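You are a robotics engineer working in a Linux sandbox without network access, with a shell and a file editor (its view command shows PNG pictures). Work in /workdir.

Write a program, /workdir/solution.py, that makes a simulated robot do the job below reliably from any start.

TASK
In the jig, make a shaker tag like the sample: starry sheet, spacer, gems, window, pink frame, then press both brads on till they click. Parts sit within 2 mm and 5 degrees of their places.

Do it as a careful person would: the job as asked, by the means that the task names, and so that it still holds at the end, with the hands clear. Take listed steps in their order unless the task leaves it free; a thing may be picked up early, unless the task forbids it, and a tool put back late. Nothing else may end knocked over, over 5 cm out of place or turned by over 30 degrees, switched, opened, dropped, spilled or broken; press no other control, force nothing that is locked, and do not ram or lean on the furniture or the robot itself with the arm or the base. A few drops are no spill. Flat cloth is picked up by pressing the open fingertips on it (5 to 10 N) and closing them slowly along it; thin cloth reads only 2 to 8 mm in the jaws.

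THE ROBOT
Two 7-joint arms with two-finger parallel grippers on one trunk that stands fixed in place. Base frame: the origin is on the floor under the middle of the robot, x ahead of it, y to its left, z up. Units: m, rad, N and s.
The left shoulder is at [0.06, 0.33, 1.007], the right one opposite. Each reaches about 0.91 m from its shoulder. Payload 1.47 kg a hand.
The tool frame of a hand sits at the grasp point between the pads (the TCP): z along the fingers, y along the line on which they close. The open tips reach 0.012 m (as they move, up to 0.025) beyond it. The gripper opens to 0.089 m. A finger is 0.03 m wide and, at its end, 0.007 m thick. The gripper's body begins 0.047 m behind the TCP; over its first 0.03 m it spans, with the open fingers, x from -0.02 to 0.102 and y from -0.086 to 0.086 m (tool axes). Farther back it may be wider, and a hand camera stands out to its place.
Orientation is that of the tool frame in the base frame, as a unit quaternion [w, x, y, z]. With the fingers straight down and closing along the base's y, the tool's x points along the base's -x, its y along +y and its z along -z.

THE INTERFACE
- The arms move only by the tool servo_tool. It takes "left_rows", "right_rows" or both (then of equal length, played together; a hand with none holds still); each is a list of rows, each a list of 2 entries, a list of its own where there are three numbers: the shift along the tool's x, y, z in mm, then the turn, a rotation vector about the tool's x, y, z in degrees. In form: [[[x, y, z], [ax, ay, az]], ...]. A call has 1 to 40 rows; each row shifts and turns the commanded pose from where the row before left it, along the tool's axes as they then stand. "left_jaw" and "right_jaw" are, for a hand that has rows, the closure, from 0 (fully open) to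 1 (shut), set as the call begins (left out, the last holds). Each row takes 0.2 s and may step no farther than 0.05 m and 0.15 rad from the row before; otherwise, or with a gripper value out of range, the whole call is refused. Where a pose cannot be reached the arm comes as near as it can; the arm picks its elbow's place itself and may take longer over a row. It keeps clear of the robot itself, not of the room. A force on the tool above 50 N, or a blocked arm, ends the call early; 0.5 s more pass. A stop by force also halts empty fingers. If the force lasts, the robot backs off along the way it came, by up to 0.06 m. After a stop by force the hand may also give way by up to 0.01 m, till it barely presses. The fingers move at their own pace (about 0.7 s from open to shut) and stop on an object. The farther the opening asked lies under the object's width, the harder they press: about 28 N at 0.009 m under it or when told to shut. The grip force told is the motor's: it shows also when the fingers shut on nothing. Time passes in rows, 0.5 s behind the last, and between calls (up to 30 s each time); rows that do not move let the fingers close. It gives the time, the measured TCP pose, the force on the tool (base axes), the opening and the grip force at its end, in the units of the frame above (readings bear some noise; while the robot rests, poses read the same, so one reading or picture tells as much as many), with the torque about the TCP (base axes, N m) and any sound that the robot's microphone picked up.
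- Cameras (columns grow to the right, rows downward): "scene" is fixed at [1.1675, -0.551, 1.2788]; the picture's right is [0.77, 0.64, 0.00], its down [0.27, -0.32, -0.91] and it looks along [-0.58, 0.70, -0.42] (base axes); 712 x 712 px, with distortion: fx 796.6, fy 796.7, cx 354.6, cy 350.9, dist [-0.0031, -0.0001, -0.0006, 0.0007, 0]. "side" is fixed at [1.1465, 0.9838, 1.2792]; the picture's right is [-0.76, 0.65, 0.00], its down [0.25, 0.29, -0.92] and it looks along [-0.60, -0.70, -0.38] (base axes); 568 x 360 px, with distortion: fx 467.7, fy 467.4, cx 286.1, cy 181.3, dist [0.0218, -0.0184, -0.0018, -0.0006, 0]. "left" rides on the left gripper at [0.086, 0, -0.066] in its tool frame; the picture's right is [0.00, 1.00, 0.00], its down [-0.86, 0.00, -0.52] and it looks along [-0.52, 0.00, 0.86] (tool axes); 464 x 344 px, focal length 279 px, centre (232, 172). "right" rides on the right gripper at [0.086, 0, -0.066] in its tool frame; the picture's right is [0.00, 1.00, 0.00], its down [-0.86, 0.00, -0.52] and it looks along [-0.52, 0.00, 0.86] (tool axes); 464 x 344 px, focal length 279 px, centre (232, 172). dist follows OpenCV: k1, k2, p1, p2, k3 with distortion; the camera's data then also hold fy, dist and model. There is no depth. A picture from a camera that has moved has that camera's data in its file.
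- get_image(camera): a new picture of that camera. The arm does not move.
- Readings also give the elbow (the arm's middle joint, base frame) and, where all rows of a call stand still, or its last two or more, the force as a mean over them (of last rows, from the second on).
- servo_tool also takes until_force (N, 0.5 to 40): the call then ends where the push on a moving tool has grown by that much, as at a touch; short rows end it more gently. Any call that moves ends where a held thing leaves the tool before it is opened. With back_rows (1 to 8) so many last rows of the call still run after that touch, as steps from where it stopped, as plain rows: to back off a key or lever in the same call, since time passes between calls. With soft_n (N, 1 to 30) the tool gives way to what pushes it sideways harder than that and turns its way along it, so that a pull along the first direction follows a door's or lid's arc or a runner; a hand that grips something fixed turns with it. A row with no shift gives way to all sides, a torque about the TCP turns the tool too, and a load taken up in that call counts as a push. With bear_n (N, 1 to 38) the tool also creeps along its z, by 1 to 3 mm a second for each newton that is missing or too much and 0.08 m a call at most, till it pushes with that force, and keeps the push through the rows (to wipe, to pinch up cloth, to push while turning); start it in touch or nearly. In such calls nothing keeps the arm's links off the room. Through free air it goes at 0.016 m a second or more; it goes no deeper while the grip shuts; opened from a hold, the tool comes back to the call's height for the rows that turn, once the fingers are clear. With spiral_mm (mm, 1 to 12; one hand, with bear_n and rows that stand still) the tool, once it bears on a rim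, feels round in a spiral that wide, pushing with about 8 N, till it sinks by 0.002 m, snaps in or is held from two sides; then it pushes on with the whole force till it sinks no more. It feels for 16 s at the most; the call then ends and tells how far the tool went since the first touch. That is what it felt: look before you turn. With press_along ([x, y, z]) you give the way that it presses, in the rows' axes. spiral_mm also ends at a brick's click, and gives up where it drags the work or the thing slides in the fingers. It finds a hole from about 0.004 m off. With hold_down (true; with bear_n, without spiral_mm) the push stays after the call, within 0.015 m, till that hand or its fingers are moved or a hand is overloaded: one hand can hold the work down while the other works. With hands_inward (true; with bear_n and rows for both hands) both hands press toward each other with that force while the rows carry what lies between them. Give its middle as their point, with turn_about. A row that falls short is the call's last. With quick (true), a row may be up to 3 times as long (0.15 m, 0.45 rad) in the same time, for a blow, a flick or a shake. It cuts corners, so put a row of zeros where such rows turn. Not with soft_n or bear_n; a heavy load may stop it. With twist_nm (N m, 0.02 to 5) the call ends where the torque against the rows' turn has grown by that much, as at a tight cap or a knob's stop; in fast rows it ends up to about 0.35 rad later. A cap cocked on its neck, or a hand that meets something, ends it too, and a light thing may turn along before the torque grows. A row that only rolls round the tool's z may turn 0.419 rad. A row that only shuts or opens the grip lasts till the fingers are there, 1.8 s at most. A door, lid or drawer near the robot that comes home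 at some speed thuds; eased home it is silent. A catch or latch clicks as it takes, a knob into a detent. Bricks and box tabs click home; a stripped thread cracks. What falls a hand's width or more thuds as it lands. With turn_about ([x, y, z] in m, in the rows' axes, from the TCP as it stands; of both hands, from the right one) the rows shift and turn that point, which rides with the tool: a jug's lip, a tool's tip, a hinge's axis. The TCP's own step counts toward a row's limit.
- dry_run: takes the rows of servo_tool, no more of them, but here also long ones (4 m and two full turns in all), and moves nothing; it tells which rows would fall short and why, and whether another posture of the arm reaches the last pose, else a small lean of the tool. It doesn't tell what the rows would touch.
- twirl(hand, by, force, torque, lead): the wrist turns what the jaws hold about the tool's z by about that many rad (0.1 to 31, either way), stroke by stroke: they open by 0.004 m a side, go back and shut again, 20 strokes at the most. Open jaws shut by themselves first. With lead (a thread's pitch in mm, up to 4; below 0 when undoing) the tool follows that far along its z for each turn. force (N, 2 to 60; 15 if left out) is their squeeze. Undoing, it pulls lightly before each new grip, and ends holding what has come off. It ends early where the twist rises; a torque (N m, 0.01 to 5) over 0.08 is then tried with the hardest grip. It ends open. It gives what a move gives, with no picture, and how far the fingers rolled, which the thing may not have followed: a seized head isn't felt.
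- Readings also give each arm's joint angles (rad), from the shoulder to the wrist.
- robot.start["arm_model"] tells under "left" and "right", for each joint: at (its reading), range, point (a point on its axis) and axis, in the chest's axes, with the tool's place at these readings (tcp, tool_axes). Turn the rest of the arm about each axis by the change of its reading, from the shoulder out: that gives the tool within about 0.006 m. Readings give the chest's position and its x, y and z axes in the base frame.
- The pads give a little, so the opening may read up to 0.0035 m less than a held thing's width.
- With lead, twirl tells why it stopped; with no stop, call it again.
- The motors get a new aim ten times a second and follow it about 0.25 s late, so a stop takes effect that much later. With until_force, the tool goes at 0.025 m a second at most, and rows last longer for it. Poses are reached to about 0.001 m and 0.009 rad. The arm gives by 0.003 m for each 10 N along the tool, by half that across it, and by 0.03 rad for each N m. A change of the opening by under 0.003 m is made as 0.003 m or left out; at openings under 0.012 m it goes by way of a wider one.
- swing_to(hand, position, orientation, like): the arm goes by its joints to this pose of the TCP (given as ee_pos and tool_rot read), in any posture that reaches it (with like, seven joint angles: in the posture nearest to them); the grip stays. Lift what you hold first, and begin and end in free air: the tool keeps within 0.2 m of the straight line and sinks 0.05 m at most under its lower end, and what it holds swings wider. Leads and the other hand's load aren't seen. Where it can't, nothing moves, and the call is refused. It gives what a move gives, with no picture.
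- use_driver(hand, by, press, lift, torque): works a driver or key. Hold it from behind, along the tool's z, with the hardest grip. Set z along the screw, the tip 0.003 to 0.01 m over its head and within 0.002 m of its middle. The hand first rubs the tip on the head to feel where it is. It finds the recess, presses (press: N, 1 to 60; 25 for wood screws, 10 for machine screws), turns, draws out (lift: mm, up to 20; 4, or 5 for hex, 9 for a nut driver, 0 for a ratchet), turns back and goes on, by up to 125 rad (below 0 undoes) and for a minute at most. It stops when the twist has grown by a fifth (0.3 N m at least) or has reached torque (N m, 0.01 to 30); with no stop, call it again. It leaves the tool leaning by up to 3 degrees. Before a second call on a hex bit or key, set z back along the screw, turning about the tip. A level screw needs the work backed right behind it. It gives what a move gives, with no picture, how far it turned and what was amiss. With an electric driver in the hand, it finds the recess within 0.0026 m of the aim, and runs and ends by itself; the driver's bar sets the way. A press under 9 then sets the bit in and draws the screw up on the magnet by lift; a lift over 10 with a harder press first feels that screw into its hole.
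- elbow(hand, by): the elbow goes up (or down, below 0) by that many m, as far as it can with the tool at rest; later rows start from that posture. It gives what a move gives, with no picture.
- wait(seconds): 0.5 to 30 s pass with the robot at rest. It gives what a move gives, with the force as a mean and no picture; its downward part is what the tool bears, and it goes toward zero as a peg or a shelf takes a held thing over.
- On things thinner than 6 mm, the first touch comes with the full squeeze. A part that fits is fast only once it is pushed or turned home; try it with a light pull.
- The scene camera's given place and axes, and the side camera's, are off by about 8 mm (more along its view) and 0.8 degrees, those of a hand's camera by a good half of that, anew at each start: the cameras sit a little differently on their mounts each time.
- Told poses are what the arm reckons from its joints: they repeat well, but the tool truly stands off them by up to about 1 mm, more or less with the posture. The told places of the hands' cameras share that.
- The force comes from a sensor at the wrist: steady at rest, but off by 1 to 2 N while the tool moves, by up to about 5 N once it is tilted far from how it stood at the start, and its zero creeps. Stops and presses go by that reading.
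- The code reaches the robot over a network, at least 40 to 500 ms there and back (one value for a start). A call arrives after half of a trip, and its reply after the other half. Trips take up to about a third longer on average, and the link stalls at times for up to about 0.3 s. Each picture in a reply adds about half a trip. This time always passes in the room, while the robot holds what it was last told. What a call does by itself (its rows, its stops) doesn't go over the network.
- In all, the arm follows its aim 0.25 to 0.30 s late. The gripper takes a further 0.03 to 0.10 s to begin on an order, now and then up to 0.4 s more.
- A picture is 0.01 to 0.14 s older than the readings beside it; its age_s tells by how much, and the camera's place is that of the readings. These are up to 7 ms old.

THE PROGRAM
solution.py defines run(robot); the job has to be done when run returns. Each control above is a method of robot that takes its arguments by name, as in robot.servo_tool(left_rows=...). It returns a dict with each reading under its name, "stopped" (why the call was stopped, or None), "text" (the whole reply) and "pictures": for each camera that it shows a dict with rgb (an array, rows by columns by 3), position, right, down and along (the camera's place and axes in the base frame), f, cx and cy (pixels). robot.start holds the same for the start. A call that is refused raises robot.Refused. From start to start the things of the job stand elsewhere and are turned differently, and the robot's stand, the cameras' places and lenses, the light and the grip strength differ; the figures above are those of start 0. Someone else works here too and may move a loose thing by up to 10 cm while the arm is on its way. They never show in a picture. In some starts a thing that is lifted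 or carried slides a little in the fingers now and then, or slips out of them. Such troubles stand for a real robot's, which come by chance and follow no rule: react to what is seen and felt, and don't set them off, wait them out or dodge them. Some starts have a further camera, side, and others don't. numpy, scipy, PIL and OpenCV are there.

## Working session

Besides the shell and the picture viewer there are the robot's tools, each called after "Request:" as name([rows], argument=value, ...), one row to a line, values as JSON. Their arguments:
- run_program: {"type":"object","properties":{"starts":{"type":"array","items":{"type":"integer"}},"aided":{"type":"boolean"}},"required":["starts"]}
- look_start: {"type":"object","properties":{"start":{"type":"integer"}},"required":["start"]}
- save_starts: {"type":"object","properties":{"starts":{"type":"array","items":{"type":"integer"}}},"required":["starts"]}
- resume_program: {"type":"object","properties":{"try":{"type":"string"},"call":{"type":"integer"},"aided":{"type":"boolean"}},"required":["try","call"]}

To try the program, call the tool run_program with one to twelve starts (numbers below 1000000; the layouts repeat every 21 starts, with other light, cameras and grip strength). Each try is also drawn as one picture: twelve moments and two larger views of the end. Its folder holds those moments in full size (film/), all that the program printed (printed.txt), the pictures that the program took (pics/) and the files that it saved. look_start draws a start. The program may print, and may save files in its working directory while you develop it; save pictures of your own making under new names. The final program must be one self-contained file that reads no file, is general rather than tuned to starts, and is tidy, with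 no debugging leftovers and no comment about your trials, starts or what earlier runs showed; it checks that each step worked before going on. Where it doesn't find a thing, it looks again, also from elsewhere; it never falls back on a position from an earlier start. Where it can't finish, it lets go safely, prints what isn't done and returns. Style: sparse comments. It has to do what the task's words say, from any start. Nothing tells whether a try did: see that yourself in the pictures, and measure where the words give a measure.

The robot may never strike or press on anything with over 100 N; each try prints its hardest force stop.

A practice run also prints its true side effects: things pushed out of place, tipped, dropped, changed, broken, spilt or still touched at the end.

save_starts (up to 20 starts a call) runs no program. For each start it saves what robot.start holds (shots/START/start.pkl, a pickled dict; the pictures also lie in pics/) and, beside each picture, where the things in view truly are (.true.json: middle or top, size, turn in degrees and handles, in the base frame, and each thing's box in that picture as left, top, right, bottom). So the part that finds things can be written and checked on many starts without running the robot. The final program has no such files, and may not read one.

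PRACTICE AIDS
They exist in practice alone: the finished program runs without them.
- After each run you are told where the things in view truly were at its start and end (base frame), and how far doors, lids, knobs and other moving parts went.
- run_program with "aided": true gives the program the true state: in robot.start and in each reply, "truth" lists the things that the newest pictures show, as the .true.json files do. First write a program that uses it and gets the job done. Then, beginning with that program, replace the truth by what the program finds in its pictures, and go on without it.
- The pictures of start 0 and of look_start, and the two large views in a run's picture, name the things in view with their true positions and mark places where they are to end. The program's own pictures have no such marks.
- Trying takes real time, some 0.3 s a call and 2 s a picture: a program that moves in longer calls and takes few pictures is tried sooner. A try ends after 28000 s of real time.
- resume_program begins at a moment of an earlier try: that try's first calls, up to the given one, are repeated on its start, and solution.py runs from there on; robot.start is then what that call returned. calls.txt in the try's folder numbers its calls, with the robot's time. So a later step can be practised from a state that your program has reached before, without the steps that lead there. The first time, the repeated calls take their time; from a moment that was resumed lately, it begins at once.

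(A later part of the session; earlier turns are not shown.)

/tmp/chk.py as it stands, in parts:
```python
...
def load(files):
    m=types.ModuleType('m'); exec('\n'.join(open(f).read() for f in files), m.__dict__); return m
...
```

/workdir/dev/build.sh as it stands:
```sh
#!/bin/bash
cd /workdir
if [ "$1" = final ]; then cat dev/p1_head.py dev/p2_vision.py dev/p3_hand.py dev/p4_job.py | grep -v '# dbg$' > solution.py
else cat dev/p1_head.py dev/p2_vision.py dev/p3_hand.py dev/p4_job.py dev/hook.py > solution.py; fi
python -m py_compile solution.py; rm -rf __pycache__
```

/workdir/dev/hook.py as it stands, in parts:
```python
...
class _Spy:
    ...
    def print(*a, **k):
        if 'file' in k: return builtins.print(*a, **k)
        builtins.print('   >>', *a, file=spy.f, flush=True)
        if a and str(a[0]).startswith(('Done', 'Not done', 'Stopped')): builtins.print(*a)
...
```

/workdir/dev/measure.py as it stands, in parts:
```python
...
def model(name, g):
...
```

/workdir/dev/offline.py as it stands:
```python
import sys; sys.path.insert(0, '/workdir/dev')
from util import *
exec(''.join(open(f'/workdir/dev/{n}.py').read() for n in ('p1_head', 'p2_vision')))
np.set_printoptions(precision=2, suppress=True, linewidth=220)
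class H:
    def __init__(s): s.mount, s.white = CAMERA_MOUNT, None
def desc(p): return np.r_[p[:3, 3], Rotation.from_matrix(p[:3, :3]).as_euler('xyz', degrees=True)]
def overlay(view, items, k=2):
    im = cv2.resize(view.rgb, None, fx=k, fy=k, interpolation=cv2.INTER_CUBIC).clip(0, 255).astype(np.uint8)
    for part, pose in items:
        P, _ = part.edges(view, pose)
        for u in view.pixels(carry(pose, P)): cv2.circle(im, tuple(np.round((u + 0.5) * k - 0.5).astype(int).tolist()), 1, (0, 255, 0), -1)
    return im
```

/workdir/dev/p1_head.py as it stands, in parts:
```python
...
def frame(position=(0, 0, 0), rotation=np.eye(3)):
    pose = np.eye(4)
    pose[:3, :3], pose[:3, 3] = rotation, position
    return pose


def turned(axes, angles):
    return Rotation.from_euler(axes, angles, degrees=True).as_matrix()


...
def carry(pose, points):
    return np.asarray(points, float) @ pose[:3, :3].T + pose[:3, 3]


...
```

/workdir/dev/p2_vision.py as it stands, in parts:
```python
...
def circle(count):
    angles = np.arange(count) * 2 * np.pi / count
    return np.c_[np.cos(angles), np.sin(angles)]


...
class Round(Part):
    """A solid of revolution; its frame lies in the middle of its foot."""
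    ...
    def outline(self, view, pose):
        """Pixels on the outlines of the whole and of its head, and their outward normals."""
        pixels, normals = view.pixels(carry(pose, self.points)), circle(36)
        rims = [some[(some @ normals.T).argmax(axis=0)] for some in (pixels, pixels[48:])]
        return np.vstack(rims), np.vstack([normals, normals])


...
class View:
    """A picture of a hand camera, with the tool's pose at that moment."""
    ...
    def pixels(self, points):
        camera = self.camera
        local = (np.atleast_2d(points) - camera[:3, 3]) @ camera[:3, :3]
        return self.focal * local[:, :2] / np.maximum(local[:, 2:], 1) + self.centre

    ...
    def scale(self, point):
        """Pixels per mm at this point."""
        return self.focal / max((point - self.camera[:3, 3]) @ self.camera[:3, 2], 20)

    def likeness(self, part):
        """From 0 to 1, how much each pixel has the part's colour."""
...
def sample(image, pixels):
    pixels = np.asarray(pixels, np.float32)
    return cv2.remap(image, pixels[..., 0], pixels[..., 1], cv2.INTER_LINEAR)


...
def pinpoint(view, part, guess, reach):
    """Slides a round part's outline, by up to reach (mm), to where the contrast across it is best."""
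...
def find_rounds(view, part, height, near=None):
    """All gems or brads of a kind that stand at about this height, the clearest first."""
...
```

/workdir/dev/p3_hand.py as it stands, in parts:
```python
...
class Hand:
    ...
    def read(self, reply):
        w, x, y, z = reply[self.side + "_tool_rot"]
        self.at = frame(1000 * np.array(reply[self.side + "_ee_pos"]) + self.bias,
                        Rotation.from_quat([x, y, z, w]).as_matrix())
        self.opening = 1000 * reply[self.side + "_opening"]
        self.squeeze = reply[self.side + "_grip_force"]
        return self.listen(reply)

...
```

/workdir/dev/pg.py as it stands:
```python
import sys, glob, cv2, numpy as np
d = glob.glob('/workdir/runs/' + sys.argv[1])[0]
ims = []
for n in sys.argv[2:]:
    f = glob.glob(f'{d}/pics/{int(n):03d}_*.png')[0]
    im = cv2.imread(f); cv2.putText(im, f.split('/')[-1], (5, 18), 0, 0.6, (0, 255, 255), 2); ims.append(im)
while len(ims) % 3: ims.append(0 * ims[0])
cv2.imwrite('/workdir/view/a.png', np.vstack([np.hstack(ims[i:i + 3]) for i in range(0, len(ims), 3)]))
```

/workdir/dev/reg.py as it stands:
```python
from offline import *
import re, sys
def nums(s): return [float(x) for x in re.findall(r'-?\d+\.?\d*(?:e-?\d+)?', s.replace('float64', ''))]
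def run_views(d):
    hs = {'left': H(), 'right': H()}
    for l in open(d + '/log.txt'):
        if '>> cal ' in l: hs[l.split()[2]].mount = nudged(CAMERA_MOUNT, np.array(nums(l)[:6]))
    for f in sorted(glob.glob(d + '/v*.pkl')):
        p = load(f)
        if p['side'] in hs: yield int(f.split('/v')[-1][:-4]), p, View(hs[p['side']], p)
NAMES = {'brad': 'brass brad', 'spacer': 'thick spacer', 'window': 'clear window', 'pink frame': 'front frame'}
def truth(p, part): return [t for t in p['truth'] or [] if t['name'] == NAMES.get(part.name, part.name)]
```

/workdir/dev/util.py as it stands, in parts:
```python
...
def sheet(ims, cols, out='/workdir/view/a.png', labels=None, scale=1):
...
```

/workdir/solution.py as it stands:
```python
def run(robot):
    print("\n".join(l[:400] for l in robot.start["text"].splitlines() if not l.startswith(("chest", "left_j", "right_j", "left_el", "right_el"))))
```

Request:
resume_program(try="029_start58", call=382)

```text
start 58: the program ran to its end; ended at 524 s after 0 calls; force stops 1, the hardest at 50 N; side effects: shake brad1 is still touched; picture: runs/032_start58/film.png
truly, at the start (base frame, m): starry sheet middle [0.651, -0.091, 0.773], turned -103.0 degrees; thick spacer middle [0.722, 0.474, 0.778], turned -101.0 degrees; clear window middle [0.672, -0.004, 0.773], turned -103.0 degrees; front frame middle [0.705, 0.386, 0.773], turned -101.0 degrees; red gem middle [0.637, 0.324, 0.768], turned -101.0 degrees; gold gem middle [0.746, 0.304, 0.768], turned -101.0 degrees; green gem middle [0.691, 0.314, 0.768], turned -101.0 degrees; brass brad middle [0.606, -0.155, 0.769], turned -103.0 degrees; brass brad middle [0.664, -0.169, 0.769], turned -103.0 degrees; tag back middle [0.701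, 0.17, 0.78], turned -90.0 degrees; brad tray middle [0.655, -0.077, 0.765], turned -103.0 degrees; tag jig middle [0.695, 0.17, 0.764], turned -90.0 degrees
truly, at the end (base frame, m): starry sheet middle [0.691, 0.168, 0.771], turned -90.0 degrees; thick spacer middle [0.691, 0.168, 0.778], turned -90.0 degrees; clear window middle [0.691, 0.168, 0.785], turned -90.0 degrees; front frame middle [0.691, 0.168, 0.787], turned -90.0 degrees; red gem middle [0.725, 0.168, 0.777], turned -113.0 degrees; gold gem middle [0.69, 0.168, 0.777], turned -113.0 degrees; green gem middle [0.656, 0.169, 0.777], turned -114.0 degrees; brass brad middle [0.752, 0.168, 0.795], turned -75.0 degrees; brass brad middle [0.631, 0.169, 0.805], turned -77.0 degrees; tag back middle [0.702, 0.169, 0.78], turned -90.0 degrees; tag jig middle [0.695, 0.169, 0.764], turned -90.0 degrees; brad tray middle [0.655, -0.077, 0.765], turned -103.0 degrees; gem tray middle [0.708, 0.4, 0.765], turned -101.0 degrees; sample tag middle [0.951, 0.149, 0.825], turned -89.0 degrees; gift tag middle [0.976, 0.273, 0.769], turned -124.0 degrees; cover of the winter card middle [0.948, 0.43, 0.763], turned to -0.0 degrees (shut 0.0, open 170.0)
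truly, parts that move: press cover plate turns from 0 (shut) to 108 (open) degrees: 0 at the start, 0 to 0 on the way, 0 at the end; press bed slides from 0 (shut) to 250 (open) mm: 0 at the start, 0 to 0 on the way, 0 at the end; floating hinge of the press cover slides from 0 (shut) to 1 (open) mm: -0.3 at the start, -0.3 to -0.3 on the way, -0.3 at the end; cover of the winter card turns from 0 (shut) to 170 (open) degrees: -0 at the start, -0 to -0 on the way, -0 at the end
time_s: 524.1
left_ee_pos: [0.5199, 0.5192, 0.9808]
left_tool_rot: [-0.023, 0.976, 0.171, 0.131]
left_contact_force: [-0.6, 0.4, -0.1]
left_torque: [-0.07, -0.1, -0.01]
left_opening: 0.0
left_grip_force: 22.9
right_ee_pos: [0.631, 0.1685, 0.8283]
right_tool_rot: [-0.045, 0.93, 0.344, 0.122]
right_contact_force: [0.3, -0.5, -0.2]
right_torque: [0.08, 0.03, 0.02]
right_opening: 0.0148
right_grip_force: 22.6
right joints allow a turn about the tool's z of: [3.316, -3.316]
stops so far: 1, the hardest at 50 N
```

```bash
cd /workdir && python3 dev/pg.py 029_start58 412 415 418 421 424 429 436 443 389
```

```text
(no output)
```

View /workdir/view/a.png

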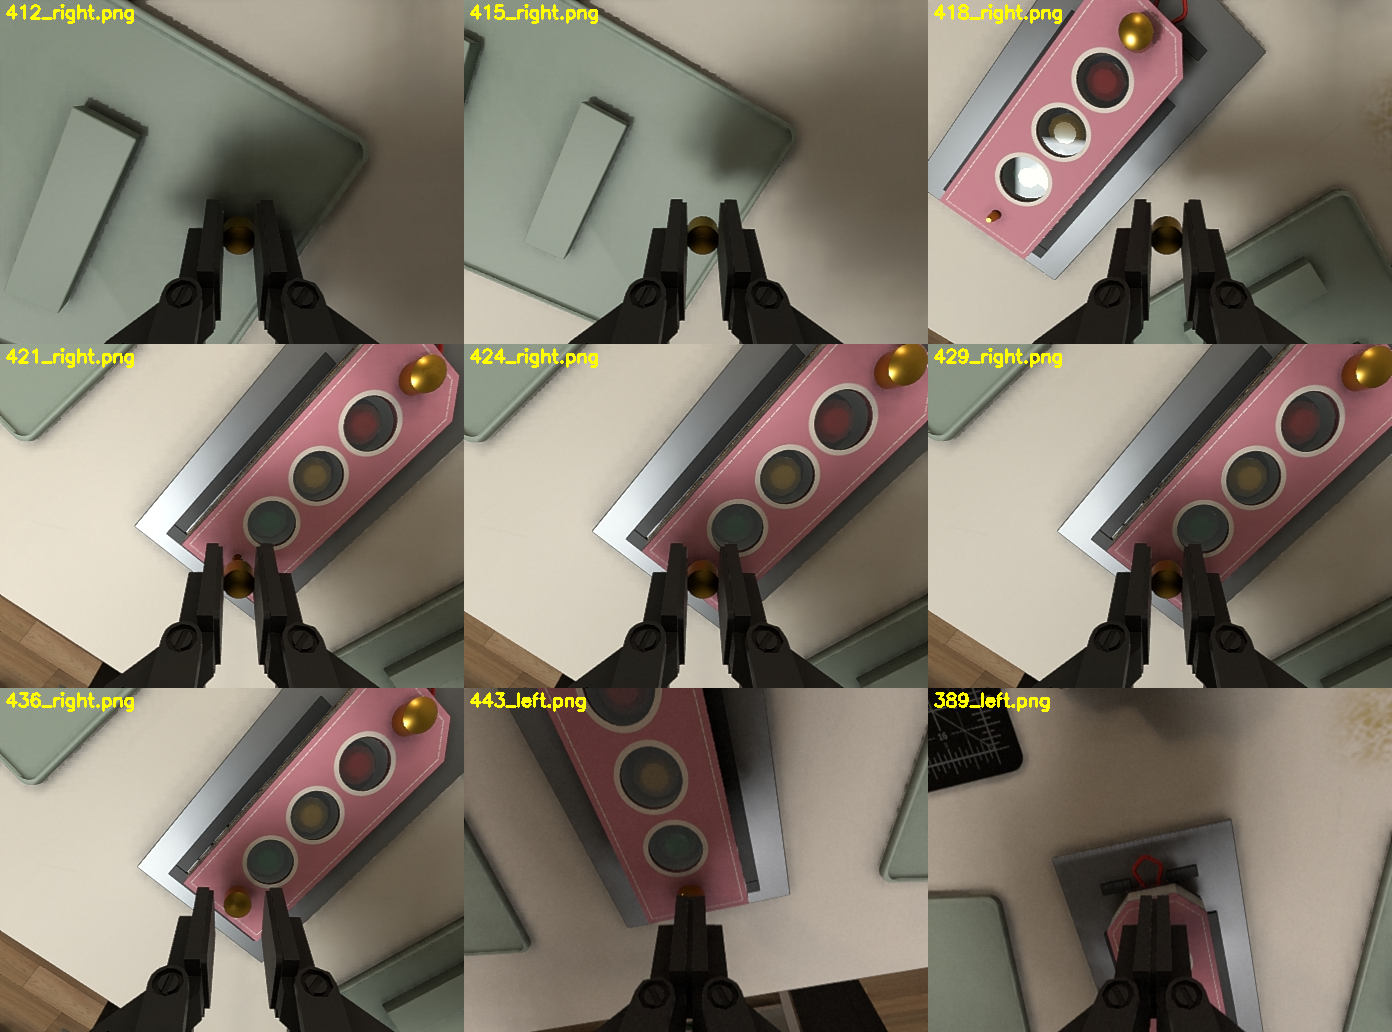

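```bash
cd /workdir && sed -n 318,358p runs/029_start58/calls.txt | awk '{printf "%s:%s:%s ", $1,$2,substr($4,1,3)}'; grep -h "stopped in row.*passed its limit" runs/*/log.txt | cut -c1-200; grep -l "passed its limit" runs/*/log.txt
```

```text
318:433.5:get 319:434.6:ser 320:436.3:ser 321:441.6:ser 322:442.5:ser 323:443.8:ser 324:445.0:wai 325:445.2:get 326:447.0:ser 327:448.3:wai 328:448.4:get 329:451.4:ser 330:452.6:wai 331:452.8:get 332:454.8:ser 333:455.9:wai 334:456.1:get 335:457.3:ser 336:458.5:wai 337:458.7:get 338:462.7:ser 339:464.3:ser 340:465.6:ser 341:467.8:ser 342:469.0:wai 343:469.2:get 344:470.7:ser 345:472.1:ser 346:473.2:wai 347:473.4:get 348:475.6:ser 349:478.3:ser 350:479.7:ser 351:482.4:ser 352:484.0:ser 353:485.5:ser 354:488.3:swi 355:490.1:swi 356:492.1:ser 357:493.3:wai 358:493.5:get 190 servo l t312 689.2 274.3 793.0 F [-0.4, 0.1, 0.1] o15.6 g0 q 0.2 0.8 -0.2 1.5 0.1 0.9 -0.1 {'jaw': 0.89} stops so far: 1, the hardest at 50 N stopped in row 1 (left hand): the force on the tool pa
593 servo r t747 709.5 -23.8 827.8 F [-1.1, 0.0, 2.8] o0.0 g22 q 0.3 0.8 0.2 1.3 -0.2 0.8 0.1 {'bear_n': 25, 'soft_n': 2, 'press_along': [-0.24374764911606767, -0.001984746264595487, 0.969836658583627
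runs/022_start37/log.txt
runs/023_start35/log.txt
```

Request:
resume_program(try="029_start58", call=350)

```text
start 58: the program ran to its end; ended at 480 s after 0 calls; force stops 1, the hardest at 50 N; side effects: shake brad0 is still touched; picture: runs/033_start58/film.png
truly, at the start (base frame, m): starry sheet middle [0.651, -0.091, 0.773], turned -103.0 degrees; thick spacer middle [0.722, 0.474, 0.778], turned -101.0 degrees; clear window middle [0.672, -0.004, 0.773], turned -103.0 degrees; front frame middle [0.705, 0.386, 0.773], turned -101.0 degrees; red gem middle [0.637, 0.324, 0.768], turned -101.0 degrees; gold gem middle [0.746, 0.304, 0.768], turned -101.0 degrees; green gem middle [0.691, 0.314, 0.768], turned -101.0 degrees; brass brad middle [0.606, -0.155, 0.769], turned -103.0 degrees; brass brad middle [0.664, -0.169, 0.769], turned -103.0 degrees; tag back middle [0.701, 0.17, 0.78], turned -90.0 degrees; brad tray middle [0.655, -0.077, 0.765], turned -103.0 degrees; tag jig middle [0.695, 0.17, 0.764], turned -90.0 degrees
truly, at the end (base frame, m): starry sheet middle [0.691, 0.168, 0.771], turned -90.0 degrees; thick spacer middle [0.691, 0.168, 0.778], turned -90.0 degrees; clear window middle [0.691, 0.168, 0.785], turned -90.0 degrees; front frame middle [0.691, 0.168, 0.787], turned -90.0 degrees; red gem middle [0.725, 0.168, 0.777], turned -113.0 degrees; gold gem middle [0.69, 0.168, 0.777], turned -113.0 degrees; green gem middle [0.656, 0.168, 0.777], turned -114.0 degrees; brass brad middle [0.752, 0.168, 0.795], turned -75.0 degrees; brass brad middle [0.664, -0.169, 0.769], turned -103.0 degrees; tag back middle [0.702, 0.168, 0.78], turned -90.0 degrees; tag jig middle [0.695, 0.169, 0.764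], turned -90.0 degrees; sample tag middle [0.951, 0.149, 0.825], turned -89.0 degrees; gift tag middle [0.976, 0.273, 0.769], turned -124.0 degrees; gem tray middle [0.708, 0.4, 0.765], turned -101.0 degrees; brad tray middle [0.655, -0.077, 0.765], turned -103.0 degrees; cover of the winter card middle [0.948, 0.43, 0.763], turned to -0.0 degrees (shut 0.0, open 170.0)
truly, parts that move: press cover plate turns from 0 (shut) to 108 (open) degrees: 0 at the start, 0 to 0 on the way, 0 at the end; press bed slides from 0 (shut) to 250 (open) mm: 0 at the start, 0 to 0 on the way, 0 at the end; floating hinge of the press cover slides from 0 (shut) to 1 (open) mm: -0.3 at the start, -0.3 to -0.3 on the way, -0.3 at the end; cover of the winter card turns from 0 (shut) to 170 (open) degrees: -0 at the start, -0 to -0 on the way, -0 at the end
time_s: 479.7
left_ee_pos: [0.7612, 0.1657, 0.8282]
left_tool_rot: [0.013, 0.986, -0.113, 0.118]
left_contact_force: [-1.3, 0.4, 0.6]
left_mean force: [-3.6, 0.36, 18.44]
left_torque: [-0.09, -0.14, 0.01]
left_opening: 0.0
left_grip_force: 22.4
right_ee_pos: [0.5198, -0.5186, 0.981]
right_tool_rot: [0.021, 0.977, -0.171, 0.128]
right_contact_force: [0.1, 0.0, -0.4]
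right_mean force: [-0.11, -0.09, -0.36]
right_torque: [0.01, -0.01, 0.0]
right_opening: 0.0887
right_grip_force: 0.0
left joints allow a turn about the tool's z of: [3.491, -3.491]
heard: snap
stops so far: 1, the hardest at 50 N
stopped in row 4 (left hand): the force on the tool passed its limit at 50 N (the readings are from after the stop); the commanded pose is now the measured one
```

```bash
cd /workdir && grep -B6 -A4 "passed its limit" runs/023_start35/log.txt | cut -c1-330; grep -B5 -A3 "passed its limit" runs/022_start37/log.txt | cut -c1-330;  grep -h "bear_n': \(15\|25\|32\|38\)" runs/024*/log.txt runs/030*/log.txt | sed -E "s/.*F (\[[^]]*\]).*bear_n': ([0-9]+).*\}(.*)/\2 \1\3/" | sort | awk '{printf "%s | ", $0}' | cut -c1-2500
```

```text
588 servo r t738 707.2 -24.1 834.0 F [0.1, 0.0, 0.5] o0.0 g24 q 0.3 0.8 0.2 1.3 -0.2 0.8 0.1 
590 IMG right
591 servo r t742 708.0 -24.6 828.9 F [0.1, 0.1, 1.0] o0.0 g22 q 0.3 0.8 0.2 1.3 -0.2 0.8 0.1 {'until_force': 3} stopped in row 10 (right hand): FORCE
   >> touch 0.6823762067658663
592 servo r t745 709.0 -23.6 828.7 F [-1.4, -0.2, 15.0] o0.0 g22 q 0.3 0.8 0.2 1.3 -0.2 0.8 0.1 {'bear_n': 15, 'soft_n': 2, 'press_along': [-0.24018267211912844, 0.0008770019717561431, 0.9707273123185814]}
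   >> bear 15 [1.27 0.9  0.48]
593 servo r t747 709.5 -23.8 827.8 F [-1.1, 0.0, 2.8] o0.0 g22 q 0.3 0.8 0.2 1.3 -0.2 0.8 0.1 {'bear_n': 25, 'soft_n': 2, 'press_along': [-0.24374764911606767, -0.001984746264595487, 0.9698366585836277]} heard: snap stops so far: 1, the hardest at 50 N stopped in row 6 (right hand): the force on the tool passed its limit at 50 N
   >> bear 25 [ 1.77  0.7  -0.42]
594 servo r t749 709.7 -23.7 827.8 F [0.1, 0.0, 2.6] o0.0 g22 q 0.3 0.8 0.2 1.3 -0.2 0.8 0.1 {'bear_n': 2, 'soft_n': 2, 'press_along': [-0.2374562724383218, -0.002559954596277572, 0.9713948555104474]} stops so far: 1, the hardest at 50 N
595 servo r t751 709.7 -23.4 852.1 F [0.2, 0.1, 0.3] o0.0 g22 q 0.3 0.8 0.2 1.3 -0.2 0.8 0.1  stops so far: 1, the hardest at 50 N
   >> spot brad [(array([ 640.85, -352.54,  764.6 ]), 1.26), (array([ 693.17, -323.49,  764.6 ]), 0.97), (array([832.61, -34.46, 764.6 ]), 0.33)]
186 servo l t303 689.5 274.3 830.0 F [-0.6, 0.1, -0.2] o30.8 g0 q 0.2 0.7 -0.2 1.5 0.1 1.0 -0.1 
187 servo l t305 690.0 274.1 808.5 F [-0.5, 0.3, -0.1] o30.8 g0 q 0.2 0.7 -0.2 1.5 0.1 1.0 -0.1 {'until_force': 4}
188 servo l t310 690.0 273.6 787.5 F [-0.4, 0.3, 0.2] o30.8 g0 q 0.2 0.8 -0.2 1.5 0.1 0.9 -0.1 {'until_force': 3} stopped in row 20 (left hand): FORCE
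   >> floor True 2.51 763.4
189 servo l t311 689.5 274.6 791.7 F [-0.6, 0.3, -0.1] o30.8 g0 q 0.2 0.8 -0.2 1.5 0.1 0.9 -0.1 
190 servo l t312 689.2 274.3 793.0 F [-0.4, 0.1, 0.1] o15.6 g0 q 0.2 0.8 -0.2 1.5 0.1 0.9 -0.1 {'jaw': 0.89} stops so far: 1, the hardest at 50 N stopped in row 1 (left hand): the force on the tool passed its limit at 50 N (the readings are from after the stop); the commanded pose is now the measured one
   >> PICK FAILED
191 servo l t314 690.1 274.8 792.5 F [-0.5, 0.1, -0.1] o30.8 g0 q 0.2 0.8 -0.2 1.5 0.1 0.9 -0.1 {'jaw': 0.66} stops so far: 1, the hardest at 50 N
   >> Stopped: the red gem could not be put in its place.
15 [-0.5, 0.3, 13.5] heard: snap | 15 [-0.6, 0.2, 14.4] | 15 [-0.6, 0.8, 14.4] heard: snap | 15 [-0.8, 0.1, 14.3] | 15 [-0.9, 0.1, 14.4] heard: snap | 15 [-1.0, 0.4, 15.0] | 15 [-1.3, 0.2, 14.7] | 15 [-1.3, 0.2, 15.5] | 15 [-1.4, -1.4, 14.4] | 15 [-1.4, 0.1, 14.5] | 15 [-1.7, 0.6, 15.3] | 15 [-1.7, 0.8, 15.8] | 15 [-1.8, 0.1, 14.9] | 15 [-1.8, 0.9, 15.1] | 15 [-1.9, 1.0, 15.1] | 15 [-2.0, 1.1, 15.1] | 15 [-2.2, 0.8, 15.3] | 15 [-2.3, 0.4, 14.9] | 15 [-2.4, 0.7, 15.3] | 15 [-2.4, 1.2, 15.1] | 15 [-2.5, 0.8, 14.5] | 15 [-2.6, -0.8, 14.4] | 15 [-2.8, 0.4, 14.5] | 15 [-2.8, 0.9, 15.6] | 15 [-3.0, 0.7, 15.1] heard: snap | 15 [-3.1, -1.4, 15.5] heard: snap | 15 [-3.7, 0.6, 14.6] heard: snap | 15 [0.3, 0.0, 13.5] heard: snap | 25 [-0.1, 0.1, 24.1] heard: snap | 25 [-0.2, -0.7, 25.1] heard: snap | 25 [-0.3, -0.1, 23.9] heard: snap | 25 [-0.6, 0.6, 24.7] heard: snap | 25 [-0.7, 0.5, 24.7] heard: snap | 25 [-1.1, -1.0, 24.8] | 25 [-1.2, 0.9, 25.7] | 25 [-1.8, 1.1, 23.9] heard: snap | 25 [-1.9, -0.4, 24.9] heard: snap | 25 [-2.0, 0.7, 26.0] | 25 [-2.3, 0.7, 24.2] heard: snap | 25 [-2.3, 0.9, 24.8] heard: snap | 25 [-2.4, 0.3, 25.2] heard: snap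 | 25 [-2.5, -0.5, 24.5] heard: snap | 25 [-2.6, 1.0, 26.0] heard: snap | 25 [-3.0, 0.8, 26.0] heard: snap | 25 [-3.2, 1.5, 25.0] heard: snap | 25 [0.0, -0.1, 24.8] heard: snap | 25 [0.2, 0.1, 23.6] heard: snap | 25 [0.5, 0.2, 23.6] heard: snap | 25 [1.2, 0.1, 23.5] heard: snap | 32 [-0.3, -0.9, 31.7] heard: snap | 32 [-0.4, 0.0, 32.0] heard: snap | 32 [-1.1, 0.3, 32.2] heard: snap | 
```

```bash
cd /workdir && dev/build.sh final && wc -l solution.py && cat dev/util.py && grep -H "DROPPED" runs/02[0-7]*/log.txt | grep -i "brad" | cut -c1-110; cat runs/029_start52/pics/414_left.json; grep -l "could not be put\|would not go" runs/*/log.txt
```

```text
1142 solution.py
import cv2, numpy as np, pickle, glob, os
def load(f): return pickle.load(open(f, 'rb'))
def sheet(ims, cols, out='/workdir/view/a.png', labels=None, scale=1):
    ims = [np.ascontiguousarray(i[:, :, ::-1] if i.ndim == 3 else cv2.cvtColor(i, cv2.COLOR_GRAY2BGR)).astype(np.uint8) for i in ims]
    if scale != 1: ims = [cv2.resize(i, None, fx=scale, fy=scale, interpolation=cv2.INTER_AREA if scale < 1 else cv2.INTER_CUBIC) for i in ims]
    h, w = max(i.shape[0] for i in ims), max(i.shape[1] for i in ims)
    ims = [cv2.copyMakeBorder(i, 0, h - i.shape[0], 0, w - i.shape[1], 0) for i in ims]
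    for k, i in enumerate(ims):
        if labels: cv2.putText(i, str(labels[k]), (4, 16), 0, 0.55, (0, 255, 255), 2)
    while len(ims) % cols: ims.append(np.zeros_like(ims[0]))
    cv2.imwrite(out, np.vstack([np.hstack(ims[r:r + cols]) for r in range(0, len(ims), cols)]))
def views(run): return sorted(glob.glob(f'/workdir/runs/{run}/v*.pkl'))
runs/022_start34/log.txt:   >> DROPPED brad 0 0.73 [ 684.75 -116.92  809.87    0.19    0.01   19.61]
runs/023_start34/log.txt:   >> DROPPED brad 0 0.73 [ 702.36 -118.95  809.79    0.12    0.27   19.14]
runs/023_start35/log.txt:   >> DROPPED brad 0 0.85 [ 646.64 -123.89  808.23   -0.04   -0.05   21.23]
runs/023_start35/log.txt:   >> DROPPED brad 0 0.69 [ 666.11 -157.37  808.36    0.1     0.16   20.78]
runs/023_start36/log.txt:   >> DROPPED brad 0 0.3 [ 686.52 -112.81  809.      0.15   -0.21  -32.83]
runs/023_start36/log.txt:   >> DROPPED brad 0 0.55 [661.83 -56.74 809.36  -0.21  -0.06  27.3 ]
{"position": [0.699, 0.0047, 0.898], "right": [-0.1374, -0.9905, 0.0045], "down": [-0.8496, 0.1202, 0.5135], "along": [-0.5092, 0.0667, -0.858], "f": 279.3, "cx": 232.0, "cy": 172.0, "age_s": 0.077}runs/015_start5/log.txt
runs/017_start1/log.txt
runs/017_start2/log.txt
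runs/017_start3/log.txt
runs/022_start34/log.txt
runs/022_start35/log.txt
runs/022_start36/log.txt
runs/022_start37/log.txt
runs/023_start34/log.txt
runs/023_start35/log.txt
runs/023_start36/log.txt
runs/025_start2/log.txt
runs/025_start3/log.txt
runs/025_start4/log.txt
runs/025_start5/log.txt
runs/026_start3/log.txt
runs/026_start4/log.txt
runs/026_start5/log.txt
runs/027_start3/log.txt
runs/027_start4/log.txt
runs/027_start5/log.txt
```

```bash
cd /workdir/dev && cat > b1.py <<'EOF'
from reg import *
ims=[];lab=[]
for r in ('022_start34','023_start34','023_start35','023_start36'):
    d='/workdir/runs/'+r; L=open(d+'/log.txt').read().split('\n'); n=0; drops=[]
    for l in L:
        if l[:1].isdigit(): n=int(l.split()[0])
        if 'DROPPED brad' in l: drops.append([n,nums(l)[2:5],0])
        if 'triangulated' in l and drops and drops[-1][2]==0:
            drops[-1][2]=1
            vs=[(k,p,v) for k,p,v in run_views(d) if k<=n][-2:]
            pt=np.array(nums(l)[:3])
            for k,p,v in vs:
                c=v.pixels(pt+6*UP)[0]
                ims.append(cv2.resize(cv2.getRectSubPix(p['rgb'],(80,80),tuple(map(float,c))),None,fx=2.8,fy=2.8,interpolation=cv2.INTER_CUBIC)); lab.append(f'{r[:3]}_{r[-2:]}:{k}')
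            print(r,drops[-1][0],n,pt)
sheet(ims,6,labels=lab)
EOF
python3 b1.py
```

```text
022_start34 430 438 [ 684.88 -114.97  760.  ]
023_start34 536 550 [694.02 -62.26 762.52]
023_start35 411 422 [ 663.61 -229.03  764.21]
023_start35 614 628 [ 652.05 -211.37  766.87]
023_start36 403 414 [673.6  -58.87 764.16]
023_start36 482 493 [684.27 -58.91 765.95]
```

View /workdir/view/a.png

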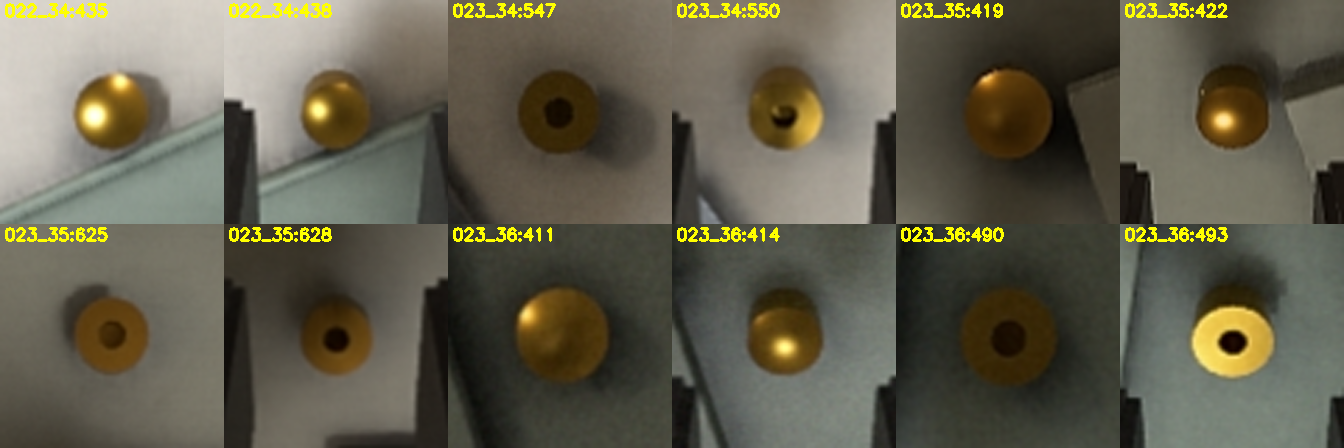

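```bash
cd /workdir/dev && cat > b2.py <<'EOF'
from reg import *
import json
# collects pairs of views of round parts: (label, part name, [(picture, mount, white, pose)])
PARTS = {p.name[:6].strip(): p for p in GEMS + [BRAD]}
data = []
for d in sorted(glob.glob('/workdir/runs/02[2-8]_*') + glob.glob('/workdir/runs/030_*')):
    L = open(d + '/log.txt').read().split('\n'); n = 0; want = []; name = None
    for l in L:
        if l[:1].isdigit(): n = int(l.split()[0])
        if '>> spot' in l: name = l.split('spot ')[1].split('[')[0].strip()
        if 'triangulated' in l: want.append((n, name, np.array(nums(l)[:3])))
    if not want: continue
    vs = list(run_views(d))
    for n, name, pt in want:
        part = [p for p in GEMS + [BRAD] if p.name == name][0]
        pair = [(k, p, v) for k, p, v in vs if k <= n][-2:]
        data.append((f'{d.split("/")[-1]}:{n}', name, [(p, v.hand.mount, v.hand.white, pinpoint(v, part, frame(pt), 4)[0]) for k, p, v in pair]))
d = '/workdir/runs/029_start52/pics/'
for a, b in ((414, 417), (424, 427), (437, 440), (453, 456), (477, 480), (506, 510), (536, 539), (560, 563), (591, 594), (638, 641), (703, 706)):
    pair = []
    for k in (a, b):
        f = glob.glob(d + f'{k}_*.png')[0]
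        p = json.load(open(f[:-3] + 'json')); p['rgb'] = cv2.imread(f)[:, :, ::-1].copy()
        v = View(H(), p)
        found = [q for q, s in find_rounds(v, BRAD, 760) if np.linalg.norm(q[:2, 3] - (669, 7)) < 25]
        if found: pair.append((p, v.hand.mount, v.hand.white, found[0]))
    if len(pair) == 2: data.append((f'029_start52:{b}', 'brad', pair))
pickle.dump(data, open('/tmp/pairs.pkl', 'wb')); print(len(data))
EOF
time python3 b2.py && cat > b3.py <<'EOF'
from reg import *
from multiprocessing import Pool
data = load('/tmp/pairs.pkl')
def sightings(entry):
    out = []
    for p, mount, white, pose in entry[2]:
        h = H(); h.mount, h.white = mount, white
        out.append((View(h, p), pose))
    return out
def test(entry):
    part = [p for p in GEMS + [BRAD] if p.name == entry[1]][0]
    s = sightings(entry); half = part.thickness / 2 * UP
    res = []
    for yaw, rot in [(-1, np.eye(3))] + [(y, turned('ZY', [y, 90])) for y in range(0, 360, 10)]:
        res.append((sum(pinpoint(v, part, frame(q[:3, 3] + half - rot @ half, rot), 2)[1] for v, q in s) / 2, yaw))
    best = max(res[1:]); opp = max(r for r in res[1:] if np.cos(np.radians(r[1] - best[1])) < -0.7)
    dark = []
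    for v, q in s:
        rings = [np.median(sample(v.light, v.pixels(carry(q, np.c_[r * circle(16), np.full(16, part.thickness)]))[None])) for r in (1.2, 5)]
        dark.append(rings[0] / rings[1])
    return entry[0], entry[1], res[0][0], best, opp, dark
if __name__ == '__main__':
    R = Pool(8).map(test, data)
    R.sort(key=lambda r: r[2] - r[3][0])
    for r in R[:34]: print(r[0], r[1], 'up %.2f side %.2f@%d opp %.2f' % (r[2], *r[3], r[4][0]), np.round(r[5], 2))
    print()
    for r in sorted([r for r in R if r[1] == 'brad'], key=lambda r: r[5][0])[:14]: print(r[0], np.round(r[5], 2))
EOF
time python3 b3.py
```

```text
219
029_start52:427 brad up 0.30 side 0.31@40 opp 0.24 [1.33 2.23]
029_start52:417 brad up 0.32 side 0.32@40 opp 0.30 [1.05 2.5 ]
029_start52:539 brad up 0.30 side 0.29@90 opp 0.27 [0.67 1.52]
029_start52:480 brad up 0.29 side 0.28@90 opp 0.26 [0.66 1.78]
029_start52:563 brad up 0.32 side 0.30@90 opp 0.28 [0.69 1.55]
029_start52:440 brad up 0.30 side 0.28@140 opp 0.26 [1.62 1.4 ]
023_start34:145 red gem up 0.29 side 0.26@250 opp 0.23 [0.94 0.87]
029_start52:456 brad up 0.30 side 0.27@140 opp 0.27 [0.68 1.54]
029_start52:706 brad up 0.32 side 0.28@100 opp 0.26 [0.61 1.9 ]
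029_start52:510 brad up 0.31 side 0.27@90 opp 0.26 [0.65 1.37]
023_start36:282 green gem up 0.36 side 0.31@170 opp 0.27 [0.94 0.73]
029_start52:594 brad up 0.32 side 0.27@90 opp 0.27 [1.55 1.04]
029_start52:641 brad up 0.31 side 0.25@290 opp 0.24 [0.59 1.5 ]
023_start35:280 green gem up 0.31 side 0.25@320 opp 0.24 [1.   0.96]
025_start3:211 green gem up 0.36 side 0.28@170 opp 0.22 [0.99 1.01]
030_start58:181 green gem up 0.34 side 0.25@350 opp 0.22 [0.99 0.82]
022_start35:321 green gem up 0.35 side 0.25@290 opp 0.24 [0.97 1.02]
022_start35:343 green gem up 0.40 side 0.30@190 opp 0.27 [0.99 1.01]
024_start39:237 green gem up 0.36 side 0.26@170 opp 0.23 [0.96 1.18]
022_start35:365 green gem up 0.37 side 0.26@180 opp 0.25 [0.98 1.01]
027_start5:197 green gem up 0.35 side 0.25@200 opp 0.24 [0.97 1.02]
022_start36:136 red gem up 0.43 side 0.32@160 opp 0.26 [0.66 0.43]
024_start44:197 green gem up 0.34 side 0.23@30 opp 0.22 [0.96 0.96]
024_start41:228 green gem up 0.33 side 0.22@190 opp 0.20 [0.99 0.78]
025_start2:201 green gem up 0.36 side 0.25@170 opp 0.24 [0.96 0.99]
022_start37:185 red gem up 0.40 side 0.29@170 opp 0.27 [0.87 0.42]
026_start2:202 green gem up 0.35 side 0.24@160 opp 0.23 [0.98 0.77]
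023_start36:258 green gem up 0.32 side 0.21@180 opp 0.21 [0.99 0.93]
026_start5:188 green gem up 0.37 side 0.25@190 opp 0.25 [0.97 1.09]
022_start35:354 green gem up 0.37 side 0.26@290 opp 0.24 [0.99 1.01]
024_start47:212 green gem up 0.38 side 0.26@190 opp 0.25 [0.97 0.95]
024_start49:198 green gem up 0.37 side 0.25@170 opp 0.24 [0.98 0.91]
028_start8:180 green gem up 0.37 side 0.26@170 opp 0.22 [0.98 0.7 ]
023_start36:115 red gem up 0.37 side 0.25@330 opp 0.24 [0.65 0.84]

023_start34:550 [0.31 0.37]
023_start36:504 [0.33 0.37]
023_start36:493 [0.34 0.43]
023_start35:628 [0.59 0.14]
029_start52:641 [0.59 1.5 ]
029_start52:706 [0.61 1.9 ]
029_start52:510 [0.65 1.37]
029_start52:480 [0.66 1.78]
029_start52:539 [0.67 1.52]
029_start52:456 [0.68 1.54]
029_start52:563 [0.69 1.55]
024_start48:386 [0.7 1.7]
024_start45:362 [0.78 1.21]
023_start35:601 [0.78 1.86]
real	0m12.805s
user	0m9.285s
sys	0m2.694s

real	0m13.763s
user	0m26.166s
sys	0m0.581s
```

```bash
cd /workdir/dev && cat > b4.py <<'EOF'
from b3 import *
ims=[];lab=[]
for e in data:
    if e[0] in ('029_start52:417','029_start52:427','029_start52:440','029_start52:539','029_start52:641','022_start37:185'):
        part = [p for p in GEMS + [BRAD] if p.name == e[1]][0]; half = part.thickness / 2 * UP
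        r = test(e); rot = turned('ZY', [r[3][1], 90])
        for (v, q), (p, *_) in zip(sightings(e), e[2]):
            pose, s = pinpoint(v, part, frame(q[:3, 3] + half - rot @ half, rot), 2)
            c = v.pixels(q[:3, 3] + half)[0]; k = 5
            im = cv2.resize(cv2.getRectSubPix(p['rgb'], (61, 61), tuple(map(float, c))), None, fx=k, fy=k, interpolation=cv2.INTER_CUBIC)
            for u in part.outline(v, pose)[0]: cv2.circle(im, tuple(np.round((u - c + 30.5) * k).astype(int).tolist()), 1, (0, 255, 0), -1)
            ims.append(im); lab.append(e[0][-6:] + ' %.2f' % s)
sheet(ims, 4, labels=lab)
EOF
python3 b4.py
```

```text
(no output)
```

View /workdir/view/a.png

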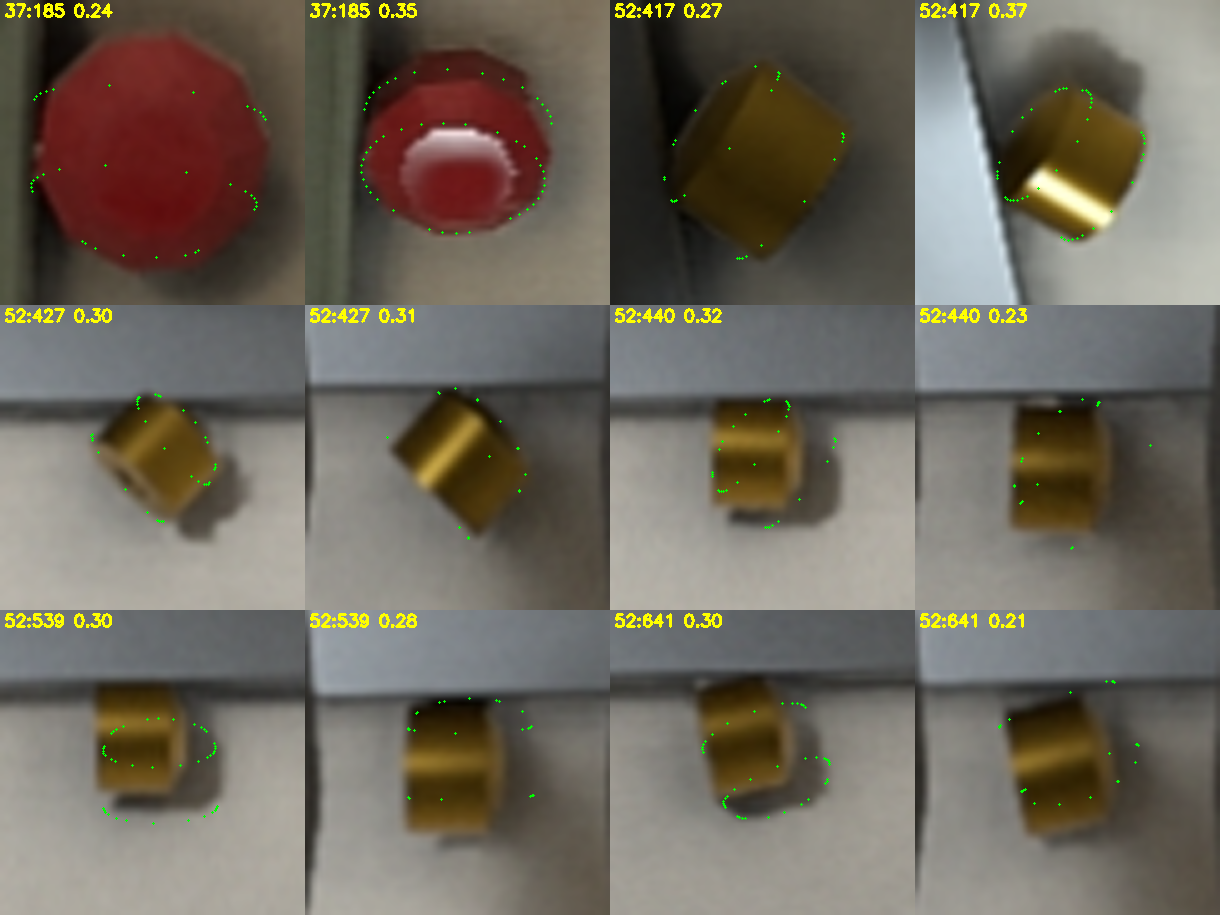

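```bash
cd /workdir/dev && cat > b5.py <<'EOF'
from b3 import *
BR = Round("brad", BRAD.colour, BRAD.tolerance, [(7.5, 0), (7.5, 9.3), (4.5, 11), (0.1, 11.7)])
def posture(part, sightings, model):
    half, ways = part.thickness / 2 * UP, circle(36)
    basis = np.c_[ways, np.ones(36)]
    shape = np.eye(36) - basis @ np.linalg.pinv(basis)
    rots = [np.eye(3)] + [turned('ZY', [y, 90]) for y in range(0, 360, 6)]
    errs = np.zeros(len(rots)); 
    for view, pose in sightings:
        middle = pose[:3, 3] + half; c = view.pixels(middle)[0]
        grid = c + np.dstack(np.meshgrid(*[np.linspace(-0.9, 0.9, 121)] * 2)) * part.width * view.scale(middle)
        mask = (sample(view.likeness(part), grid) > TH).astype(np.uint8)
        cs = cv2.findContours(cv2.morphologyEx(mask, cv2.MORPH_CLOSE, np.ones((9, 9))), cv2.RETR_EXTERNAL, cv2.CHAIN_APPROX_NONE)[0]
        if not cs: continue
        cc = max(cs, key=cv2.contourArea)[:, 0]
        seen = (grid[cc[:, 1], cc[:, 0]] @ ways.T).max(axis=0)
        for i, r in enumerate(rots):
            m = (view.pixels(middle + (model.points - half) @ r.T) @ ways.T).max(axis=0)
            errs[i] += np.mean((shape @ (seen - m)) ** 2) / view.scale(middle) ** 2
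    return np.sqrt(errs / 2)
TH = float(sys.argv[1])
def test2(e):
    part = [p for p in GEMS + [BRAD] if p.name == e[1]][0]
    errs = posture(part, sightings(e), BR if part is BRAD and len(sys.argv) > 2 else part)
    i = errs[1:].argmin()
    return e[0], e[1], errs[0], errs[1 + i], 6 * i, min(errs[1 + (i + 30 + k) % 60] for k in range(-4, 5))
if __name__ == '__main__':
    R = Pool(8).map(test2, data); R.sort(key=lambda r: r[3] / r[2])
    for r in R[:15]: print(r[0], r[1], 'up %.2f side %.2f@%d opp %.2f' % r[2:])
EOF
python3 b5.py 0.3; echo; python3 b5.py 0.3 1; echo; python3 b5.py 0.5 1
```

```text
029_start52:417 brad up 0.58 side 0.22@42 opp 0.37
029_start52:594 brad up 0.60 side 0.25@0 opp 0.50
029_start52:427 brad up 0.73 side 0.31@48 opp 0.47
029_start52:706 brad up 0.64 side 0.28@12 opp 0.47
029_start52:641 brad up 0.64 side 0.30@12 opp 0.40
029_start52:539 brad up 0.63 side 0.31@0 opp 0.44
029_start52:456 brad up 0.63 side 0.32@0 opp 0.43
029_start52:480 brad up 0.62 side 0.32@0 opp 0.44
029_start52:510 brad up 0.58 side 0.30@0 opp 0.45
029_start52:563 brad up 0.59 side 0.32@0 opp 0.45
029_start52:440 brad up 0.57 side 0.31@0 opp 0.46
023_start34:145 red gem up 0.95 side 0.70@78 opp 0.90
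025_start2:144 gold gem up 1.02 side 1.06@306 opp 1.25
023_start36:282 green gem up 0.62 side 0.65@348 opp 0.89
026_start2:150 gold gem up 0.98 side 1.06@306 opp 1.23

029_start52:417 brad up 0.61 side 0.21@42 opp 0.34
029_start52:594 brad up 0.58 side 0.25@0 opp 0.47
029_start52:427 brad up 0.74 side 0.32@48 opp 0.44
029_start52:641 brad up 0.62 side 0.27@12 opp 0.37
029_start52:706 brad up 0.62 side 0.29@12 opp 0.44
029_start52:539 brad up 0.61 side 0.28@0 opp 0.41
029_start52:456 brad up 0.61 side 0.29@0 opp 0.41
029_start52:480 brad up 0.61 side 0.30@0 opp 0.42
029_start52:510 brad up 0.56 side 0.29@0 opp 0.43
029_start52:563 brad up 0.57 side 0.30@0 opp 0.43
029_start52:440 brad up 0.55 side 0.30@0 opp 0.44
023_start34:145 red gem up 0.95 side 0.70@78 opp 0.90
025_start2:144 gold gem up 1.02 side 1.06@306 opp 1.25
023_start36:282 green gem up 0.62 side 0.65@348 opp 0.89
026_start2:150 gold gem up 0.98 side 1.06@306 opp 1.23

029_start52:417 brad up 0.61 side 0.21@42 opp 0.33
029_start52:594 brad up 0.61 side 0.25@0 opp 0.42
029_start52:427 brad up 0.75 side 0.32@48 opp 0.45
029_start52:641 brad up 0.62 side 0.27@12 opp 0.36
029_start52:539 brad up 0.63 side 0.28@0 opp 0.38
029_start52:706 brad up 0.63 side 0.29@12 opp 0.41
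029_start52:456 brad up 0.63 side 0.30@0 opp 0.39
029_start52:510 brad up 0.57 side 0.28@0 opp 0.40
029_start52:563 brad up 0.59 side 0.29@0 opp 0.39
029_start52:440 brad up 0.57 side 0.29@0 opp 0.41
029_start52:480 brad up 0.62 side 0.31@0 opp 0.39
023_start34:145 red gem up 1.07 side 0.70@78 opp 0.95
025_start2:144 gold gem up 1.30 side 1.23@318 opp 1.35
026_start2:150 gold gem up 1.28 side 1.22@324 opp 1.35
030_start58:144 gold gem up 0.64 side 0.73@354 opp 0.91
```

```bash
cd /workdir/dev && cat > b6.py <<'EOF'
from b3 import *
ims=[];lab=[]
for e in data:
    if e[0] in ('023_start34:145','025_start2:144','023_start36:282'):
        part = [p for p in GEMS + [BRAD] if p.name == e[1]][0]; half = part.thickness / 2 * UP
        for (v, q), (p, *_) in zip(sightings(e), e[2]):
            c = v.pixels(q[:3, 3] + half)[0]
            ims.append(cv2.resize(cv2.getRectSubPix(p['rgb'], (81, 81), tuple(map(float, c))), None, fx=2.6, fy=2.6, interpolation=cv2.INTER_CUBIC)); lab.append(e[0][-6:])
sheet(ims, 6, labels=lab)
R = Pool(8).map(test, [e for e in data if e[1] == 'brad' and '029' not in e[0]])
print(np.round(sorted(np.prod(r[5]) for r in R)[:10], 2))
EOF
python3 b6.py; grep -n "DROPPED\|triangulated\|PUT\|FAILED\|RESULT\|Stopped" /workdir/runs/023_start34/log.txt | sed -n 6,24p | cut -c1-120; grep -H Stopped /workdir/runs/02[2-7]*/log.txt | cut -c15-120
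```

```text
[0.08 0.11 0.12 0.15 0.69 0.71 0.81 0.89 0.94 0.94]
152:   >> PUT red gem left [659.74 139.79 762.55   0.     0.   -17.61] lean 9
167:   >> DROPPED red gem 0 0.36 [673.91 116.78 809.85   0.03   0.11 -18.19]
183:   >> triangulated [655.66 179.03 765.53] 0.21
184:   >> PUT red gem left [655.66 179.03 765.53   0.     0.    15.77] lean 6
190:   >> PICK FAILED
202:   >> triangulated [656.45 176.43 764.82] 0.24
203:   >> PUT red gem left [656.45 176.43 764.82   0.     0.    75.55] lean 9
209:   >> PICK FAILED
221:   >> triangulated [658.35 171.31 765.55] 0.12
229:   >> triangulated [658.44 171.17 764.9 ] 0.08
230:   >> PUT red gem left [658.44 171.17 764.9    0.     0.   -74.88] lean 21
261:   >> RESULT red gem [0.74 0.46 0.   0.   0.   0.  ] 0.74 True
270:   >> triangulated [765.14 172.1  763.37] 0.15
271:   >> PUT gold gem left [765.14 172.1  763.37   0.     0.   -12.63] lean 6
290:   >> DROPPED gold gem 1 0.74 [691.    34.23 808.6    0.11  -0.15 -20.18]
297:   >> RESULT gold gem [ 1.06 -4.04  0.    0.    0.    0.  ] 0.42 False
301:   >> RESULT gold gem [ 2.06 -3.49  0.    0.    0.   -0.  ] 0.39 False
305:   >> RESULT gold gem [ 1.83 -3.76  0.    0.    0.   -0.  ] 0.39 False
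318:   >> triangulated [692.62  34.53 781.36] 0.29
022_start34/log.txt:   >> Stopped: the brad could not be put in its place.
022_start35/log.txt:   >> Stopped: the green gem could not be put in its place.
022_start36/log.txt:   >> Stopped: the red gem could not be put in its place.
022_start37/log.txt:   >> Stopped: the red gem could not be put in its place.
023_start34/log.txt:   >> Stopped: the brad would not go over the posts.
023_start35/log.txt:   >> Stopped: the brad would not go over the posts.
023_start36/log.txt:   >> Stopped: the brad would not go over the posts.
023_start37/log.txt:   >> Stopped: the gold gem was not found within reach.
025_start2/log.txt:   >> Stopped: the pink frame could not be put in its place.
025_start3/log.txt:   >> Stopped: the window could not be put in its place.
025_start4/log.txt:   >> Stopped: the starry sheet could not be put in its place.
025_start5/log.txt:   >> Stopped: the pink frame could not be put in its place.
026_start3/log.txt:   >> Stopped: the window could not be put in its place.
026_start4/log.txt:   >> Stopped: the starry sheet could not be put in its place.
026_start5/log.txt:   >> Stopped: the pink frame could not be put in its place.
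027_start3/log.txt:   >> Stopped: the window could not be put in its place.
027_start4/log.txt:   >> Stopped: the starry sheet could not be put in its place.
027_start5/log.txt:   >> Stopped: the pink frame could not be put in its place.
```

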